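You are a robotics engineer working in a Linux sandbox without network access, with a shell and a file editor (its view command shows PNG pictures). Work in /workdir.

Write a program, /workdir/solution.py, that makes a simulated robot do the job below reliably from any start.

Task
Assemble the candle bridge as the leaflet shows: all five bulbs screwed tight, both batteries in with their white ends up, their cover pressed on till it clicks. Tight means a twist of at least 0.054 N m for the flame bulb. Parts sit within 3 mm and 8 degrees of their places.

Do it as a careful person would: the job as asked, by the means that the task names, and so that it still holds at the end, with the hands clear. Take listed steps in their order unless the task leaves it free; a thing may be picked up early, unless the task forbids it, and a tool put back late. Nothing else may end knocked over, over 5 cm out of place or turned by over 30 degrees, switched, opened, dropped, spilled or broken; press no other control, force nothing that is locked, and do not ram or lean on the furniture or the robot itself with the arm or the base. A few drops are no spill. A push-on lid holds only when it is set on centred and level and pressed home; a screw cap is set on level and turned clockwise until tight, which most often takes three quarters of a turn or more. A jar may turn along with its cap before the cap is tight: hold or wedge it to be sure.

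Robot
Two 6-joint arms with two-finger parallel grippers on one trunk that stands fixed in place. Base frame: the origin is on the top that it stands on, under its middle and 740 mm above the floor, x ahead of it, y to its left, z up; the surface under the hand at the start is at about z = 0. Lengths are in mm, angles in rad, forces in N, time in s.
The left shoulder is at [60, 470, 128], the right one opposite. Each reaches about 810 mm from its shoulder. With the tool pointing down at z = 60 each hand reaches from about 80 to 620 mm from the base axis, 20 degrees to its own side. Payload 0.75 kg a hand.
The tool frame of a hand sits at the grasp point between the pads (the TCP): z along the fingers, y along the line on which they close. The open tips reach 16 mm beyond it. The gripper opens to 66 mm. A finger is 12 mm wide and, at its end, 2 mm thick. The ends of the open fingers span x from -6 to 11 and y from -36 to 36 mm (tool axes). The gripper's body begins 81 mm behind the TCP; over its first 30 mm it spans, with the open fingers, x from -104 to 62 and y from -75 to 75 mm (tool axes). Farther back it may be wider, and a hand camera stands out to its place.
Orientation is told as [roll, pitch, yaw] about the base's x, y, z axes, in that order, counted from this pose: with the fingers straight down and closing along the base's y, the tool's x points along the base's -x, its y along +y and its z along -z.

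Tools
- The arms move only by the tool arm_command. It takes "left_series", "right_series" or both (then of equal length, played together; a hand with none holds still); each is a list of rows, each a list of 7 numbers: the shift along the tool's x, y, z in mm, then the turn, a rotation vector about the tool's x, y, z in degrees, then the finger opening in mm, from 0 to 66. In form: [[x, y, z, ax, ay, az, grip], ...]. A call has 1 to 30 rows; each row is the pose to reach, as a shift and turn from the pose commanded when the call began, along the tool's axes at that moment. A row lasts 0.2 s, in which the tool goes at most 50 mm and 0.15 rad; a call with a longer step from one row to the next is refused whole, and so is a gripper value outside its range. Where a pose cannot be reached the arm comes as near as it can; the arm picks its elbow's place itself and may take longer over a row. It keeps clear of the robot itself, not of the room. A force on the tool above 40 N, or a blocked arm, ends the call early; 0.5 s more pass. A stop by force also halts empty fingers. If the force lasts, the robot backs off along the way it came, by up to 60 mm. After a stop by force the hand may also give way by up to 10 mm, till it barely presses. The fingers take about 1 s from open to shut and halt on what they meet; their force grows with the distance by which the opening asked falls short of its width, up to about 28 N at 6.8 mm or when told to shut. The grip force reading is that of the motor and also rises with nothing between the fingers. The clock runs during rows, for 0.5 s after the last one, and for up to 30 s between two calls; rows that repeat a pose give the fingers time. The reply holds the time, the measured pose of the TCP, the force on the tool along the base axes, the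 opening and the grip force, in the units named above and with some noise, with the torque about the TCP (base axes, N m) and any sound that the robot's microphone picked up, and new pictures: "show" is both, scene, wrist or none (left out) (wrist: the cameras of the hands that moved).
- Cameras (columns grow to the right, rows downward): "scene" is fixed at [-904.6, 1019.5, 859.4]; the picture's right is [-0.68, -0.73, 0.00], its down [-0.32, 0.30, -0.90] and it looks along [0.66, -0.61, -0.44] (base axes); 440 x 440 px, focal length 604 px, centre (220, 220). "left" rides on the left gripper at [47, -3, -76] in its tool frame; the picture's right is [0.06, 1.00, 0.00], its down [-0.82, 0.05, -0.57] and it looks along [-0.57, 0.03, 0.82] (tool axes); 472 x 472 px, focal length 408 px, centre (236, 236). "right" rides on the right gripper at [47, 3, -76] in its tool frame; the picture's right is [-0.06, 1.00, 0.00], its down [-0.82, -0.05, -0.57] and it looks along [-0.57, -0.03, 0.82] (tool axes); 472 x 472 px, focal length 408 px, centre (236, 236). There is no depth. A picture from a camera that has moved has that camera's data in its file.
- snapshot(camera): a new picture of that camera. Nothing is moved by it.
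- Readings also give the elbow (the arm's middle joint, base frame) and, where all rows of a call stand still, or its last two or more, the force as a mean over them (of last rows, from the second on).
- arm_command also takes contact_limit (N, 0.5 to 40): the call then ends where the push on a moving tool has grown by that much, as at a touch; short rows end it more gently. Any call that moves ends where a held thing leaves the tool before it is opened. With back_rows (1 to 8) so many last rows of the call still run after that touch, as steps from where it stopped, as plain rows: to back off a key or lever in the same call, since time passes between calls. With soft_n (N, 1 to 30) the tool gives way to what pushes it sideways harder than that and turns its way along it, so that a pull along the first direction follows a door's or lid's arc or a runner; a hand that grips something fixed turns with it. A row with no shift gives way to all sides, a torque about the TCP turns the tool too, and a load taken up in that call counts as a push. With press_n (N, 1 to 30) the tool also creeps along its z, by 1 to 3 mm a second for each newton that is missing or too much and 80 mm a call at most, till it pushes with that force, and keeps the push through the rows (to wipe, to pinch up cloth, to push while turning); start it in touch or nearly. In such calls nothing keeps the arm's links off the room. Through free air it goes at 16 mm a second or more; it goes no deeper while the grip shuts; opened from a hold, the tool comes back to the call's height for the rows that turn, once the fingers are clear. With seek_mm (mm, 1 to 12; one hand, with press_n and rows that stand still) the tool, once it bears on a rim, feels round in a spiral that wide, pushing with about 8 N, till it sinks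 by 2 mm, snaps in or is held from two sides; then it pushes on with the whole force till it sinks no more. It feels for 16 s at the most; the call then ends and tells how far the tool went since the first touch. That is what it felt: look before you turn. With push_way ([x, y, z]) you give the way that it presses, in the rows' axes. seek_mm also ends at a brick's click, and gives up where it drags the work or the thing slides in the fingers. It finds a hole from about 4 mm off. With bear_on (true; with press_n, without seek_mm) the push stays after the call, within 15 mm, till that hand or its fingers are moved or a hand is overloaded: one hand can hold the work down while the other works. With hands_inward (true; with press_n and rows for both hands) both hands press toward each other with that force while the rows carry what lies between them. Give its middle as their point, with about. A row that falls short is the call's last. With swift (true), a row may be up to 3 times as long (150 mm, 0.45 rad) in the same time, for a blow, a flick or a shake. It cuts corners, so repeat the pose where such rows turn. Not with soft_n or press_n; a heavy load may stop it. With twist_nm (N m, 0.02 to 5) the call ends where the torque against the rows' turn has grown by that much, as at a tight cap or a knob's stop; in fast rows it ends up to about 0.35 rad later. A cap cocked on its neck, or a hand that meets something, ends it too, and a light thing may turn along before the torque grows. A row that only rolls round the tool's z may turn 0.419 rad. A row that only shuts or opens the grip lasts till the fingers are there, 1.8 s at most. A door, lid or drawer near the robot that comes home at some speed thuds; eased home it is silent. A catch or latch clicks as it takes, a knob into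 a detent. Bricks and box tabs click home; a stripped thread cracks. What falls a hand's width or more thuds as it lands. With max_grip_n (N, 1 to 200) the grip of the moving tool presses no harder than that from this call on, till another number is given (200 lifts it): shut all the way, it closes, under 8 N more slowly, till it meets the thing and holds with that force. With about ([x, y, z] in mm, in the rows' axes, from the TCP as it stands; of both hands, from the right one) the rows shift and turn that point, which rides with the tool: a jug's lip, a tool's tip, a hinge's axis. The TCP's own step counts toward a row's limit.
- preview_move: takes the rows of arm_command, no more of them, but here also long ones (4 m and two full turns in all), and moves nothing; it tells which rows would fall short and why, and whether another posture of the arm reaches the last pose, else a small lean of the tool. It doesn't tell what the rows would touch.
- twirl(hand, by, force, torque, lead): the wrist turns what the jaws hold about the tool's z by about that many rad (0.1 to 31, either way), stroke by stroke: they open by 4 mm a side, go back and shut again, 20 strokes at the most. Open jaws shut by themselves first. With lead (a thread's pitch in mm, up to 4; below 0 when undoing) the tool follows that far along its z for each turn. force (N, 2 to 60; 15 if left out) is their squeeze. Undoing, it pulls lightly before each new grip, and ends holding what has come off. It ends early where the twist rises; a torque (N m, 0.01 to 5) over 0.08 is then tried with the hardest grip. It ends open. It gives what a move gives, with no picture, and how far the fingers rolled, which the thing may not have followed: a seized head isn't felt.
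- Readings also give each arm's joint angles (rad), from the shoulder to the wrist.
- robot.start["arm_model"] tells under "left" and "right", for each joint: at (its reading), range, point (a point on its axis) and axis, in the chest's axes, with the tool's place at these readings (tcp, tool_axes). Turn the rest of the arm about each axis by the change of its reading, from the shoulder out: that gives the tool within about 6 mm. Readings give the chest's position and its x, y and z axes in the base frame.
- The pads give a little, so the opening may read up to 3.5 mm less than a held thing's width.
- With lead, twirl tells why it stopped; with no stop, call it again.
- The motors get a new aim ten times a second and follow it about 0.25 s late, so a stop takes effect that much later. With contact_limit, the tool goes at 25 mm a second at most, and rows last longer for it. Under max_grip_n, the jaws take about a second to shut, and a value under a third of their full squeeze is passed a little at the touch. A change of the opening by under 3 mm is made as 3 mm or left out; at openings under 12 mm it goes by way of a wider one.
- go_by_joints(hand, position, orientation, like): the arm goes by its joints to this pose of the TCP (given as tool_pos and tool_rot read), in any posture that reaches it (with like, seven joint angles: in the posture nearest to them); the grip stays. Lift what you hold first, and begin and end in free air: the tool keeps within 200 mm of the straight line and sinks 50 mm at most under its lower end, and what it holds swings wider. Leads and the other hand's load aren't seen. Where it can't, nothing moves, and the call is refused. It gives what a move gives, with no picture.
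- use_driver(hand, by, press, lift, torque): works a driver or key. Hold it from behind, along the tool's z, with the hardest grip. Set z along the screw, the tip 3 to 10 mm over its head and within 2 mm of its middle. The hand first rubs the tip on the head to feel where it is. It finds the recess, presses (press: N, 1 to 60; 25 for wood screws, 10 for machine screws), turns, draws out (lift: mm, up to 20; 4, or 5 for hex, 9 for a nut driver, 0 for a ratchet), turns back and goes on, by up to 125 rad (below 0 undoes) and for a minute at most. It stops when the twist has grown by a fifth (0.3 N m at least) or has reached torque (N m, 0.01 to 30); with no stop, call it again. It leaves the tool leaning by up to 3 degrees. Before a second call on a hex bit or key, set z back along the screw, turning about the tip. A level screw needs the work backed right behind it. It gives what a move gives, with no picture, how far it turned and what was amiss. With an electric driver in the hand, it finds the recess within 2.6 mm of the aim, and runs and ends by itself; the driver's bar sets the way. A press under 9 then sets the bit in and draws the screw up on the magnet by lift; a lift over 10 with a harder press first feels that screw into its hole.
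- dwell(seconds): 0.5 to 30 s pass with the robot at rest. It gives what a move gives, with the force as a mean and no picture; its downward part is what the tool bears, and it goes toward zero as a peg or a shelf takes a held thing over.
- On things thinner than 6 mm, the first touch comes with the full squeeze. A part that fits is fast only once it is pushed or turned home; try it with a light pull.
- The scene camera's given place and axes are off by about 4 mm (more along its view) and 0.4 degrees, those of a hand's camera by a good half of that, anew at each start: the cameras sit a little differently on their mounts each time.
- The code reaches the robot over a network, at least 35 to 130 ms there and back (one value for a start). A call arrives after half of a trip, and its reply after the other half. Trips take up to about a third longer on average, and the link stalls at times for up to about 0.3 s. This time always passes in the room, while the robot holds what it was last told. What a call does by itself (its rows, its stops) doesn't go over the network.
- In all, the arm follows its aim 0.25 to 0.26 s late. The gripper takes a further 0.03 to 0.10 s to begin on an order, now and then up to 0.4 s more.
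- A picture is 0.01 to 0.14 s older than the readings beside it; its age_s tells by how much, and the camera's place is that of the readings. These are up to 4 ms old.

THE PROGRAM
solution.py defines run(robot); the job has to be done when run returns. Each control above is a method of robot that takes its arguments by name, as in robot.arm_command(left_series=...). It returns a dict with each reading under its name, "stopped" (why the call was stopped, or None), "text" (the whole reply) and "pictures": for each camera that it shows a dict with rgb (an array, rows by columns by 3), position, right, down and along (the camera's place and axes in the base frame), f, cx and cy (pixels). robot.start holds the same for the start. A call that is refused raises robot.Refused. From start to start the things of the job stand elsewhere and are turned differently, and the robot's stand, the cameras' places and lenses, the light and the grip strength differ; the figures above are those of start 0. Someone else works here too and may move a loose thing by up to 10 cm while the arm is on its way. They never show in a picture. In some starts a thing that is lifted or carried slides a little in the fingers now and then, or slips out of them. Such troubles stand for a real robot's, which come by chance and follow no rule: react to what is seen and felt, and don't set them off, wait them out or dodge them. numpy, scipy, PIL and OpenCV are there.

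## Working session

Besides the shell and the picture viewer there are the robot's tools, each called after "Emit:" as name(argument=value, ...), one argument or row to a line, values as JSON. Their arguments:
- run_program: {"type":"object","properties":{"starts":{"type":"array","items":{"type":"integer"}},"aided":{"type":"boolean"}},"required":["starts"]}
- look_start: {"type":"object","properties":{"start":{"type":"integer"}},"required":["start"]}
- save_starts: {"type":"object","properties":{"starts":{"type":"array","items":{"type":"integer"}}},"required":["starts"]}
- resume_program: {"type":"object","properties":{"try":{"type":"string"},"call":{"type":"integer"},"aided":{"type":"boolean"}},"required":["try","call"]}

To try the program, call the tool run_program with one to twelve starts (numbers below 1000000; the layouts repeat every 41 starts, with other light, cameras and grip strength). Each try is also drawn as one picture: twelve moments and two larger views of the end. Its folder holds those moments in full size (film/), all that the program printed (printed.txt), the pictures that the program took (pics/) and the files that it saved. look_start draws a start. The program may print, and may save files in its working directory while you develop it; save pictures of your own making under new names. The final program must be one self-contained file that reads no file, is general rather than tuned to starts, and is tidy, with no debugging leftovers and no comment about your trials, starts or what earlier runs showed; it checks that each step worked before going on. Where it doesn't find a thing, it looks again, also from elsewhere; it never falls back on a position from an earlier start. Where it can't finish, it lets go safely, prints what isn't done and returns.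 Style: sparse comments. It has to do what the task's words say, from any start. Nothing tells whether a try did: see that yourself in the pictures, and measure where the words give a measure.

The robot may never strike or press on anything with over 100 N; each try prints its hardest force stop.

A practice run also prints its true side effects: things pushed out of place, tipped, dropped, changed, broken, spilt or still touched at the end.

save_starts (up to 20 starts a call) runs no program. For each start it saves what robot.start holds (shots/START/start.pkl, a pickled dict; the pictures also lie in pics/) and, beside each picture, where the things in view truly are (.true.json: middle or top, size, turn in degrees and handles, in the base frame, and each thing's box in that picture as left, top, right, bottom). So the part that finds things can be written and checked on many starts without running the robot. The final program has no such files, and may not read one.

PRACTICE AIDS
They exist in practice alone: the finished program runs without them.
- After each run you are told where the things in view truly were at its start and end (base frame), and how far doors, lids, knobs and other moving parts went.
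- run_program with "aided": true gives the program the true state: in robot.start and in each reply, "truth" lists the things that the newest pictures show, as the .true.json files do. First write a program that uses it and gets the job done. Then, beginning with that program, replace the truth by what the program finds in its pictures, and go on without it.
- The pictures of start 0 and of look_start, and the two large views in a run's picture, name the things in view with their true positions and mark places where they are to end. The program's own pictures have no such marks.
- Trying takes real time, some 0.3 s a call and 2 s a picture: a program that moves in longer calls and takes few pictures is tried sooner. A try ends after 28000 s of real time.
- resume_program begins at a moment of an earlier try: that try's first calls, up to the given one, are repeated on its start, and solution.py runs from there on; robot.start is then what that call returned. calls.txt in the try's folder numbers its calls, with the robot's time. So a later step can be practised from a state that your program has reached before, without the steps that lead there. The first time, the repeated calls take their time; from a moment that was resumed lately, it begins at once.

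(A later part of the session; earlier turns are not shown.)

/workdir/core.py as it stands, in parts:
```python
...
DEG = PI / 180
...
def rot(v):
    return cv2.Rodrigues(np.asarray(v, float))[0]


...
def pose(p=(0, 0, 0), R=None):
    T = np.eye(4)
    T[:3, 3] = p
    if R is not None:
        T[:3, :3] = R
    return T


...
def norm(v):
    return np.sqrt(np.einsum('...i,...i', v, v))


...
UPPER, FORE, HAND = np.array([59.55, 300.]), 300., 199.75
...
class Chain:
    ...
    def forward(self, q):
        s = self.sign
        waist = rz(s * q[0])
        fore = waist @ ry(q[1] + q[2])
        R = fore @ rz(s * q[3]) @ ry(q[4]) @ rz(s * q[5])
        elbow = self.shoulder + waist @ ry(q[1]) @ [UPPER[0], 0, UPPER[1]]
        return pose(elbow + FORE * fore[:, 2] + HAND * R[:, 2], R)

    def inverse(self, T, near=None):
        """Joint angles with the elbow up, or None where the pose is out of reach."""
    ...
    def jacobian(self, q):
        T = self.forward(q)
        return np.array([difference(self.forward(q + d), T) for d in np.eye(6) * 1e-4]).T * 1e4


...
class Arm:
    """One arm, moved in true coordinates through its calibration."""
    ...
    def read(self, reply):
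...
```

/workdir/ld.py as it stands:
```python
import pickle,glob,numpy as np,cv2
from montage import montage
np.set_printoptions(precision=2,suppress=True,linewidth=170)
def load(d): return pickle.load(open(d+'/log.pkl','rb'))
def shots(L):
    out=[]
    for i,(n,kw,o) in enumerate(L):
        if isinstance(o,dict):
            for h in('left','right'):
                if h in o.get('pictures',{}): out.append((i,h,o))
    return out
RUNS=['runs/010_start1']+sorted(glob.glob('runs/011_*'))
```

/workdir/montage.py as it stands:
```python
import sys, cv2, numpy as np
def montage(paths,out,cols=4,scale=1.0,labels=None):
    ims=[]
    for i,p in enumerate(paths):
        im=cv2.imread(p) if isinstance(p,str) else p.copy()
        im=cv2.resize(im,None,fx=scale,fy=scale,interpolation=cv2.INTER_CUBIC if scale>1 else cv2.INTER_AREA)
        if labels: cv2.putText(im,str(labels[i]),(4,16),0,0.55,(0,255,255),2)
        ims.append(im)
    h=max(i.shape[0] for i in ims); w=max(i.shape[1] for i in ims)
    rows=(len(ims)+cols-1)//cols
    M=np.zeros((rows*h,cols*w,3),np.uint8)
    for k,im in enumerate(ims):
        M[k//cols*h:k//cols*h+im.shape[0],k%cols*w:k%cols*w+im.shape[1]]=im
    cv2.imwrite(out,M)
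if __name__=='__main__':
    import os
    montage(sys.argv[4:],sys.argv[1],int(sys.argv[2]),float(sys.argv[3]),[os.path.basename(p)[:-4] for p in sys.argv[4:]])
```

```bash
cd /workdir; cat > lag4.py <<'E'
from ld import *
import core, sys
from core import *
L=load('runs/'+sys.argv[1])
class R: start=L[0][2]
arm=Arm(R,'right')
st=pickle.load(open('runs/'+sys.argv[2]+'/states.pkl','rb'))[int(sys.argv[3])]
c=st['arms'][1][1].copy(); C=arm.chain.forward(c); q0=arm.q.copy(); z0=arm.chain.forward(q0)[2,3]
for i,(n,kw,o) in enumerate(L[1:],1):
    if 'right_series' in kw:
        rows=kw['right_series']; r=np.array(rows[-1]); C=C@pose(r[:3],rot(r[3:6]*DEG))
    elif n!='dwell': continue
    else: rows=[]
    arm.read(o)
    if o['stopped']: C=arm.chain.forward(arm.q)
    c1=arm.chain.inverse(C,c)
    J=arm.chain.jacobian(arm.q); T=arm.chain.forward(arm.q); Jw=J[:3]+np.cross(J[3:].T,-HAND*T[:3,2]).T
    tq=-Jw.T@np.array(o['right_force'])/1000
    if int(sys.argv[4])<i<int(sys.argv[5]): print('%2d %2d'%(i,len(rows)),' | '.join('%6.2f %6.2f %5.2f %5.2f'%((c1-c)[j]/DEG,(arm.q-q0)[j]/DEG,(c1-arm.q)[j]/DEG,tq[j]) for j in (0,1,2)),'z %.1f'%(T[2,3]-z0),'w',arm.width, 'S' if o['stopped'] else '')
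    c,q0=c1,arm.q.copy()
E
python3 lag4.py 023_start4 021_start4 165 0 45; echo; python3 lag4.py 022_start4 021_start4 175 0 14; echo;  python3 lag4.py 020_start4 018_start4 128 23 45
```

```text
 1  3  -0.43  -0.31 -0.12 -0.56 |   1.23   0.03 -0.28  1.42 |  -1.05  -0.63 -0.41 -1.86 z 3.1 w 33.9 
 2  1   0.13  -0.01  0.02  0.24 |  -1.19  -0.00 -1.47 -1.28 |   0.22  -0.32  0.13 -2.40 z 4.8 w 33.9 
 3  1   0.00  -0.02  0.04 -0.28 |   0.00  -0.03 -1.44  1.65 |   0.00   0.02  0.11 -1.39 z 5.1 w 17.4 
 4  8   0.00   0.09 -0.05  0.13 |   0.00  -0.07 -1.37  1.10 |   0.00   0.25 -0.14 -0.23 z 4.4 w 17.4 
 5  8   0.00  -0.04 -0.01  0.40 |   0.00  -0.01 -1.36  0.95 |   0.00   0.14 -0.27 -0.05 z 3.7 w 17.4 
 6  1   0.00   0.00 -0.01  0.30 |   0.00   0.01 -1.37 -1.58 |   0.00  -0.12 -0.15  0.30 z 4.2 w 17.4 
 7  1   0.00  -0.03  0.02  0.05 |   0.00  -0.02 -1.36 -1.46 |   0.00   0.12 -0.28  0.68 z 3.8 w 30.2 
 8  6   0.00  -0.00  0.02  0.13 |   0.00   0.00 -1.36 -1.47 |   0.00  -0.18 -0.10  0.39 z 4.7 w 30.2 
 9  6   0.00  -0.02  0.04 -0.69 |   0.00  -0.01 -1.35 -0.80 |   0.00  -0.09 -0.01 -1.09 z 5.2 w 30.2 
10  1   0.00  -0.00  0.04  0.15 |   0.00  -0.01 -1.34 -1.06 |   0.00  -0.00 -0.01  0.23 z 5.3 w 30.2 
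11  5  -0.22  -0.11 -0.07 -0.32 |   1.10  -0.00 -0.23  1.42 |   0.89   1.14 -0.26  0.97 z -0.6 w 30.2 
12  1   0.11   0.00  0.04 -0.58 |  -1.14   0.00 -1.38 -1.81 |  -0.18  -0.01 -0.44 -0.31 z -0.6 w 30.2 
13  1   0.00   0.11 -0.07 -0.08 |   0.00  -0.05 -1.32 -0.89 |   0.00   0.04 -0.48 -0.12 z -0.3 w 17.6 
14  8   0.00  -0.10  0.03 -0.12 |   0.00  -0.00 -1.32 -0.58 |   0.00  -0.10 -0.38 -0.23 z 0.2 w 17.9 
15  8   0.00  -0.10  0.13  0.20 |   0.00  -0.06 -1.26 -0.23 |   0.00  -0.12 -0.26  2.14 z 1.4 w 17.6 
16  1   0.00   0.01  0.11  0.10 |   0.00   0.00 -1.27 -0.91 |   0.00  -0.07 -0.19 -0.38 z 1.8 w 17.6 
17  1   0.00   0.01  0.11 -0.28 |   0.00  -0.00 -1.26 -0.74 |   0.00  -0.02 -0.17 -0.96 z 1.9 w 29.7 
18  6   0.00   0.02  0.09  0.09 |   0.00  -0.02 -1.24 -0.48 |   0.00  -0.29  0.12 -1.21 z 3.6 w 29.7 
19  6   0.00   0.03  0.06  0.21 |   0.00   0.00 -1.24 -1.00 |   0.00   0.10  0.02  1.03 z 3.0 w 29.7 
20  1   0.00  -0.03  0.09  0.07 |   0.00  -0.01 -1.24 -0.83 |   0.00   0.02  0.01 -0.04 z 3.0 w 29.7 
21  4   0.15   0.14  0.10 -0.00 |   1.20  -0.03 -0.01  2.08 |   0.23   0.22  0.01  0.60 z 2.1 w 29.7 
22  1  -0.10   0.00 -0.00 -0.17 |  -1.28  -0.00 -1.28 -0.95 |  -0.44   0.01 -0.44 -0.79 z 2.0 w 29.7 
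23  1   0.00  -0.07  0.07 -0.01 |   0.00  -0.02 -1.26 -1.32 |   0.00  -0.03 -0.42  1.43 z 2.4 w 17.4 
24  4   0.00   0.09 -0.03  0.24 |   0.00   0.03 -1.29  1.30 |   0.00  -0.12 -0.30 -1.61 z 2.7 w 17.6 
25  1   0.00  -0.03  0.01 -0.26 |   0.00  -0.01 -1.28 -1.03 |   0.00  -0.00 -0.29  0.28 z 2.8 w 29.7 
26  3   0.00  -0.00  0.01 -0.12 |   0.00   0.02 -1.30 -0.62 |   0.00  -0.07 -0.23 -0.08 z 3.0 w 29.7 
27  4  -0.35  -0.26 -0.07  0.05 |  -1.35  -0.13 -2.51 -3.64 |   1.10   0.35  0.52 -0.77 z 2.5 w 29.7 
28  1   0.11  -0.01  0.04 -0.63 |   1.21  -0.02 -1.28 -1.50 |  -0.69   0.08 -0.25  0.31 z 2.2 w 29.7 
29  1   0.00   0.03  0.01 -0.08 |   0.00  -0.17 -1.11  0.52 |   0.00   0.22 -0.47  2.88 z 2.7 w 17.6 
30  4  -0.03  -0.02  0.00 -0.03 |   1.11   0.00  0.00  0.66 |   0.45  -0.01 -0.00 -0.31 z 2.7 w 17.4 S
31  1   0.00   0.01 -0.01  0.14 |   0.00  -0.00  0.00 -0.74 |   0.00   0.01 -0.01  0.25 z 2.7 w 30.5 
32  1   0.00  -0.01  0.01 -0.67 |   0.00   0.02 -0.01  0.13 |   0.00  -0.02  0.02  0.63 z 2.7 w 30.5 
33  1  -0.01   0.00 -0.00 -0.35 |  -1.50  -0.02 -1.50 -4.04 |  -0.42   0.03 -0.43 -2.09 z 2.7 w 30.5 
34  1   0.00  -0.01  0.01 -0.04 |   0.00  -0.02 -1.48 -0.89 |   0.00  -0.30 -0.14 -0.35 z 4.4 w 17.4 
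35  4   0.00   0.04 -0.04  0.49 |   0.00  -0.05 -1.43 -2.84 |   0.00  -0.10 -0.04  0.10 z 5.3 w 17.4 
36  1   0.00  -0.00 -0.04  0.40 |   0.00  -0.02 -1.41 -3.65 |   0.00  -0.00 -0.04 -0.82 z 5.6 w 30.5 
37  3   0.00   0.02 -0.06  0.20 |   0.00  -0.09 -1.32 -2.46 |   0.00  -0.06  0.02 -0.45 z 6.7 w 30.5 
38  6   0.03  -0.02 -0.00  0.89 |   0.79  -0.03 -0.50 -0.08 |   0.88   0.65  0.25 -0.57 z 3.5 w 30.5 
39  1   0.01   0.00  0.01 -0.51 |  -0.94  -0.02 -1.42 -3.61 |  -0.54  -0.09 -0.20 -0.68 z 4.1 w 30.5 
40  1   0.00  -0.04  0.05  0.24 |   0.00  -0.05 -1.37 -4.49 |   0.00   0.00 -0.20  0.11 z 4.5 w 17.6 
41  4  -0.03   0.01  0.00  0.35 |   1.35  -0.02 -0.00  0.05 |   0.19  -0.02 -0.00  0.38 z 4.8 w 17.9 S
42  1   0.00   0.01 -0.01 -0.56 |   0.00   0.00 -0.00  0.05 |   0.00  -0.01  0.01 -0.25 z 4.8 w 29.7 
43  1   0.00   0.01 -0.02  0.30 |   0.00  -0.01  0.00 -0.40 |   0.00   0.02 -0.02  0.45 z 4.8 w 29.7 
44  5   0.19  -0.00  0.17  0.21 |   0.12  -0.00  0.13 -0.20 |  -0.13  -0.00 -0.15 -1.32 z 4.8 w 29.7 

 1  2   0.00  -0.01  0.03 -0.36 |   0.00  -0.52 -2.20 -3.29 |  -0.00   0.37 -0.32 -1.92 z 2.8 w 33.9 
 2  0   0.00   0.01  0.02 -0.03 |   0.00  -0.02 -2.17 -3.45 |   0.00  -0.06 -0.26 -1.79 z 3.3 w 33.9 
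 3  0   0.00  -0.01  0.04 -0.53 |   0.00  -0.05 -2.13 -2.85 |   0.00  -0.02 -0.24 -1.46 z 3.9 w 33.9 
 4  0   0.00   0.01  0.03 -0.10 |   0.00  -0.04 -2.09 -2.93 |   0.00  -0.00 -0.24 -1.40 z 4.3 w 33.9 
 5  2   0.00  -0.01  0.03  0.03 |   0.00  -0.02 -2.06 -2.26 |   0.00  -0.09 -0.14  0.43 z 4.9 w 33.9 
 6  0   0.00   0.01  0.02  0.02 |   0.00  -0.02 -2.04 -2.79 |   0.00  -0.02 -0.13  0.16 z 5.2 w 33.9 
 7  0   0.00   0.03 -0.00  0.34 |   0.00  -0.05 -2.00 -2.53 |   0.00   0.02 -0.15  0.09 z 5.5 w 33.9 
 8  0   0.00  -0.02  0.02  0.30 |   0.00  -0.01 -1.99 -3.02 |   0.00   0.01 -0.16 -0.18 z 5.6 w 33.9 
 9  1   0.00   0.02 -0.00  0.13 |   0.00   0.00 -1.99 -1.24 |   0.00  -0.02 -0.14 -0.22 z 5.7 w 17.1 
10  2   0.00   0.00 -0.01 -0.27 |   0.00  -0.01 -1.98  0.63 |   0.00  -0.02 -0.12 -0.48 z 5.8 w 17.1 
11  0   0.00  -0.00 -0.00  0.19 |   0.00  -0.02 -1.96 -0.35 |   0.00   0.00 -0.12 -0.89 z 6.0 w 16.8 
12  0   0.00   0.01 -0.02  0.02 |   0.00  -0.02 -1.94 -0.50 |   0.00  -0.01 -0.11 -0.77 z 6.3 w 16.8 
13  0   0.00  -0.00 -0.02 -0.33 |   0.00   0.04 -1.97  0.44 |   0.00  -0.10 -0.01 -0.29 z 6.5 w 16.8 

24  7   0.05   0.02 -0.07  0.37 |   2.84   2.00 -0.79  1.90 | -12.47 -12.21 -0.13 -1.15 z -58.9 w 17.6 
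25  6  -0.04  -0.01 -0.10 -0.09 |  -4.06  -1.60 -3.26 -3.90 |   9.14   8.37  0.64  1.00 z -87.1 w 17.6 
26  4   0.22  -0.03  0.15  0.11 |  -0.12  -0.37 -3.02 -3.29 |   1.19   1.63  0.19  1.30 z -92.1 w 17.6 
27  4   0.08   0.14  0.09  0.67 |  -0.10  -0.16 -2.97 -3.85 |   0.96   1.01  0.15  1.03 z -96.0 w 17.6 
28  2  -0.13   0.04 -0.08  0.06 |   1.16  -0.01 -1.80 -0.61 |   0.11   0.30 -0.05  0.75 z -97.5 w 17.6 
29  2   0.04  -0.01 -0.03  0.05 |  -1.34  -0.03 -3.11 -4.44 |  -0.34  -0.01 -0.38 -2.23 z -97.2 w 17.6 
30  5  -0.01  -0.02 -0.03 -0.03 |   1.23  -0.07 -1.81 -1.59 |   1.74   1.38 -0.02  1.30 z -103.8 w 17.6 
31  7  -0.27  -0.17 -0.12 -0.07 |   3.07   1.90 -0.64  1.71 | -12.97 -12.45 -0.54 -1.26 z -57.0 w 17.6 
32  6   0.30   0.04  0.13  0.03 |  -3.95  -1.66 -2.93 -4.12 |   9.11   8.58 -0.01  0.92 z -85.7 w 17.6 
33  5  -0.13   0.03 -0.03  0.37 |   1.17  -0.01 -1.75  0.30 |   1.29   0.63  0.66  0.96 z -89.0 w 17.6 
34  5   0.03  -0.02  0.02 -0.08 |   0.00   0.00 -1.75  0.72 |   1.19   1.09  0.76  1.27 z -94.7 w 17.6 
35  2  -0.02   0.00 -0.01  0.73 |   0.00   0.01 -1.75  0.37 |   0.20   0.02  0.94  0.36 z -94.9 w 17.6 
36  2   0.00   0.04 -0.05  0.22 |   0.01  -0.01 -1.74  0.44 |   0.18   0.35  0.77  1.67 z -96.6 w 17.6 
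37  5   0.04  -0.02  0.01  0.36 |   0.01  -0.04 -1.68  0.10 |   1.45   1.62  0.61  1.60 z -104.6 w 17.6 
38  7  -0.06   0.02 -0.08 -0.17 |   2.70   1.34 -0.32  1.66 | -12.35 -10.80 -0.94 -1.38 z -61.0 w 17.6 
39  6  -0.07  -0.04 -0.10 -0.11 |  -3.72  -1.16 -2.88 -3.97 |   8.29   7.31  0.03  0.99 z -88.0 w 17.6 
40  4   0.09  -0.01 -0.01 -0.07 |  -0.29  -0.60 -2.57 -4.37 |   1.33   1.90 -0.54  0.77 z -92.2 w 17.6 
41  3  -0.00   0.01 -0.02  0.46 |  -0.21  -0.10 -2.68 -3.03 |   1.14   0.42  0.18  1.21 z -93.6 w 17.6 
42  3   0.00   0.02 -0.04  0.15 |  -0.08  -0.02 -2.74 -3.71 |   0.49   0.66  0.01  1.07 z -96.8 w 17.6 
43  2  -0.14  -0.00 -0.17 -0.12 |  -0.07  -0.06 -2.75 -4.12 |   0.04   0.11 -0.06  0.98 z -96.9 w 17.6 
44  5  -0.02  -0.05 -0.14 -0.36 |  -0.07  -0.03 -2.79 -3.77 |   1.55   1.21  0.28  1.01 z -102.9 w 17.6 
```

```bash
cd /workdir; python3 -c "
from ld import *
L=load('runs/018_start4')
for n,k,o in L:
    if isinstance(o,dict) and 'snap' in o['text']: print([k for k in o.keys() if not k.startswith(('left','right'))], o.get('heard'))
"; grep -n "press\|pick\|at \[" runs/018_start4/dbg.txt; cat tplan.py; cat ds.py | head -40; python3 - <<'E'
import glob,json,collections
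fs=sorted(glob.glob('/workdir/shots/*/'),key=lambda s:int(s.split('/')[-2]))
print(len(fs))
E
```

```text
['stopped', 'text', 'clock', 'chest position', 'chest axes', 'heard', 'truth', 'pictures'] snap
8:  pick battery right [ 502.76 -371.3    32.52] lean 0 cost 2.37 score 0.86 [-0.37 -0.32  0.29  0.12 -0.05  3.21]
9:    at [-0.85  0.03  0.12  0.04 -0.08  0.09]
19:  pick battery right [ 405.28 -201.46   32.87] lean 0 cost 2.38 score 0.79 [-0.51 -0.77  0.26  0.08 -0.05 -5.24]
20:    at [0.43 0.4  0.28 0.11 0.02 0.02]
30:  pick cover right [ 507.34 -298.47   21.6 ] lean 0 cost 3.55 score 0.59 [ 0.27 -0.16 -0.16 -0.12 -0.04 -0.36]
31:    at [ 0.82  0.63  0.36 -0.25 -0.18 -0.18]
40:press 8 [ 0.35  1.38  6.41  0.83 -0.29  0.24] [ 5.7 14.5 14.8]
41:press 12 [ 0.32  1.29  6.39  0.83 -0.3   0.24] [ 4.4 13.2 15.1]
42:press 16 [ 0.55  1.45  5.99  0.94 -0.31  0.23] [ 6.4 15.8 17.6]
43:press 20 [ 0.46  1.46  5.99  0.93 -0.31  0.23] [ 1.   4.2 14.9]
44:press 24 [-0.05 -0.32 -0.41 -0.02  0.02  0.24] [-0.6 -1.5 10.2] heard: snap
46:  pick collar left [353.51 221.9   15.27] lean 20 cost 6.77 score 0.78 [ 0.61  0.17 -0.25  0.03  0.05  1.27]
47:    at [ 0.12 -0.47 -1.56  0.13  0.23 -0.06]
57:  pick sleeve left [498.49 276.64  33.08] lean -20 cost 3.01 score 0.81 [ 0.35 -0.02 -0.12 -0.08  0.11 -4.24]
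58:    at [-0.67 -0.67 -0.43 -0.21  0.24 -0.09]
67:  pick bulb right [ 385.25 -377.1    33.6 ] lean -10 cost 2.75 score 0.72 [ 0.5   0.24 -1.29  0.2   0.02 -1.67]
68:    at [-0.24  0.01 -0.85 -0.01 -0.1  -0.07]
from ds import *
import time,sys
core.log=print
for d in CR[int(sys.argv[1]):int(sys.argv[2])]:
    L=load(d); er,B,boards,leaf=pickle.load(open(d+'/cal.pkl','rb'))[:4]
    if d.endswith('start1'): leaf=pose((452,2,0))
    s=Handler(R(L[0][2])); w=s.world; w.bridge=B; w.furnish(boards,leaf)
    for a,e in zip(s.arms,er): a.tune(e)
    w.things=[Thing(KINDS[t['name']],T) for t,T,sc in pickle.load(open('ds.pkl','rb'))[d]]
    t=time.time()
    try:
        arm,G,path,goal=plan_haul(w,s.arms); print(d,arm.side,B[:2,3],int(heading(B[:,0])/DEG),'->',goal[:2,3],int(heading(goal[:,0])/DEG),'h',path[-1][2,3],len(path),'%.1f s'%(time.time()-t)); w.bridge=goal
    except Trouble as e: print(d,e); continue
    out=[]; t=time.time()
    for slot in SLOTS:
        th=[t for t in w.things if t.part is slot.part]
        if not th: continue
        p=plan_transfer(w,th[0],[Site(w,a,w.bridge@slot.pose,None,slot.entry+10) for a in s.arms]); out.append('%s%s:%s'%(slot.part.name[:2],'*'*int(th[0].pose[2,2]<.9),'%s%.0f/%.1f'%(p.arm.side[0],p.grasp.lean/DEG,p.cost) if p.arm else th[0].at.round()))
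        w.things.remove(th[0]); w.seated[slot]=slot.pose
    print('   ',*out,'%.0f s'%(time.time()-t))
from ld import *
from core import *
import core
class R:
    def __init__(s,o): s.start=o
KINDS={'battery':BATTERY,'battery cover':COVER,'candle collar':COLLAR,'candle sleeve':SLEEVE,'flame bulb':BULB}
CR=['runs/013_start13']+sorted(glob.glob('runs/014_*'))
def overlay(p,solids,s=1,hidden=None,im=None):
    if im is None: im=cv2.resize(p.rgb[:,:,::-1].astype(np.uint8),None,fx=s,fy=s,interpolation=cv2.INTER_CUBIC)
    X,u,n,own,other=p.contour(solids,p.hidden if hidden is None else hidden,3)
    if len(u):
      sh,cl=p.edges(u,n,own,other,2.5)
      for a,e,c in zip(u,sh,cl): cv2.circle(im,tuple(np.int32((a*s+(s-1)/2)*16)),14,(0,255,0) if abs(e)<.8 and c>.15 else (255,0,255),-1,16,4)
    return im
def crop(p,body,T,s=3,r=70,camera=None,hidden=None):
    c=p.camera if camera is None else camera
    im=overlay(p,seen_from(c,body,T),s,hidden); u=np.clip(p.project(apply(inv(c),T[:3,3])),r,471-r).astype(int)*s
    return im[u[1]-r*s:u[1]+r*s,u[0]-r*s:u[0]+r*s]
def run_data(d,first=1,last=None):
    L=load(d); er,B,boards,leaf=pickle.load(open(d+'/cal.pkl','rb'))[:4]
    arms={h:Arm(R(L[0][2]),h) for h in('left','right')}
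    for a,e in zip(arms.values(),er): a.tune(e); a.calibrated=True
    P=[]
    for i,h,o in shots(L)[2:][first-1:last]:
        arms[h].read(o); p=Picture(arms[h],o['pictures'][h]); p.i=i; P.append(p)
    tr={}
    for n,kw,o in L:
        if isinstance(o,dict):
            for t in o.get('truth',[]): tr[t['name'],tuple(t['centre'])]=t
    tr=list(tr.values()); tb=[t for t in tr if t['name']=='candle bridge']
    off=np.r_[B[:2,3]-tb[0]['centre'][:2],0] if tb else np.zeros(3)
    return P,tr,off,B,boards,leaf
def guesses(t,off):
    c=np.array(t['centre'])+off; Z=rz(t['yaw']*DEG)
    if t['tilt']<3: return [pose(c,Z if t['name']!='battery cover' else Z@rz(a)) for a in ((0,PI/2) if t['name']=='battery cover' else (0,))]
    return [pose(c,Z@rz(b)@rot(np.array([np.cos(a),np.sin(a),0])*t['tilt']*DEG)) for a in np.arange(4)*PI/2 for b in ((0,PI/2) if t['name']=='battery cover' else (0,))]
def near_views(P,T,n=5,far=420):
    V=[p for p in P if p.sees(T[:3,3])[1] and norm(p.camera[:3,3]-T[:3,3])<far]
    return sorted(V,key=lambda p:norm(p.camera[:3,3]-T[:3,3]))[:n]
if __name__=='__main__':
45
```

```bash
cd /workdir; cat > lag5.py <<'E'
from ld import *
from core import *
for d in sorted(glob.glob('runs/01[134]_*')):
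    L=load(d)
    class R: start=L[0][2]
    out=[]
    for side in ('left','right'):
        arm=Arm(R,side); t=[]; big=[]
        for n,kw,o in L[1:]:
            if side+'_series' in kw and isinstance(o,dict):
                arm.read(o); J=arm.chain.jacobian(arm.q); T=arm.chain.forward(arm.q); Jw=J[:3]+np.cross(J[3:].T,-HAND*T[:3,2]).T
                t.append(-Jw.T@arm.force/1000); big.append((norm(arm.force),arm.q[2]))
        t=np.array(t)[:,1:3]; out.append((np.percentile(t,[10,90],axis=0).T.ravel(),np.array(max(big))))
    print(d,*out[0],*out[1])
E
python3 lag5.py
```

```text
runs/011_start13 [-3.38  1.88 -1.92  1.83] [31.1   0.72] [-2.98  2.07 -2.15  2.32] [35.42  0.58]
runs/011_start14 [-2.34  1.66 -2.17  1.79] [27.94  0.77] [-3.15  1.7  -2.43  1.98] [32.04  0.71]
runs/011_start19 [-3.4   1.86 -1.75  1.82] [30.99  0.51] [-3.84  1.58 -1.94  1.62] [30.34  0.56]
runs/011_start2 [-3.48  1.55 -1.99  1.7 ] [28.17  0.64] [-2.69  2.2  -2.39  2.25] [21.86  1.26]
runs/011_start26 [-3.44  1.53 -2.18  1.81] [28.41  0.64] [-3.32  1.59 -2.09  1.82] [32.22  0.66]
runs/011_start3 [-3.28  1.86 -1.81  1.87] [33.61  0.57] [-3.21  1.55 -2.43  1.81] [26.13  0.82]
runs/011_start31 [-3.6   2.   -2.28  2.07] [23.85  1.07] [-3.18  1.9  -2.08  1.74] [30.21  0.55]
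runs/011_start37 [-3.55  1.77 -2.07  1.82] [27.93  0.76] [-3.44  2.22 -1.79  1.7 ] [33.    0.65]
runs/011_start5 [-3.64  2.29 -1.52  1.73] [28.59  0.63] [-2.91  2.34 -1.55  1.69] [23.55  1.08]
runs/011_start8 [-3.05  1.66 -1.85  1.39] [29.08  0.67] [-3.25  1.82 -2.12  1.93] [30.04  0.78]
runs/013_start13 [-2.41  2.01 -2.48  2.07] [27.84  0.9 ] [-2.47  2.1  -2.51  2.35] [33.11  0.75]
runs/014_start1 [-2.54  1.6  -2.61  2.13] [28.78  0.75] [-2.23  1.81 -2.51  2.07] [22.43  1.1 ]
runs/014_start20 [-2.46  1.97 -2.33  2.15] [28.25  0.77] [-2.43  2.24 -2.16  2.06] [33.02  0.52]
runs/014_start4 [-2.71  2.22 -2.11  2.09] [28.94  0.73] [-2.56  2.29 -2.14  2.09] [31.15  0.68]
runs/014_start6 [-2.74  2.   -2.13  2.1 ] [28.63  0.89] [-2.44  2.03 -1.99  1.8 ] [22.05  0.96]
runs/014_start7 [-2.48  2.21 -2.34  2.31] [30.04  0.85] [-2.72  1.9  -2.43  2.19] [27.69  0.81]
runs/014_start9 [-2.55  1.93 -2.5   2.09] [25.45  0.44] [-2.1   1.64 -1.84  1.8 ] [21.5   0.95]
```

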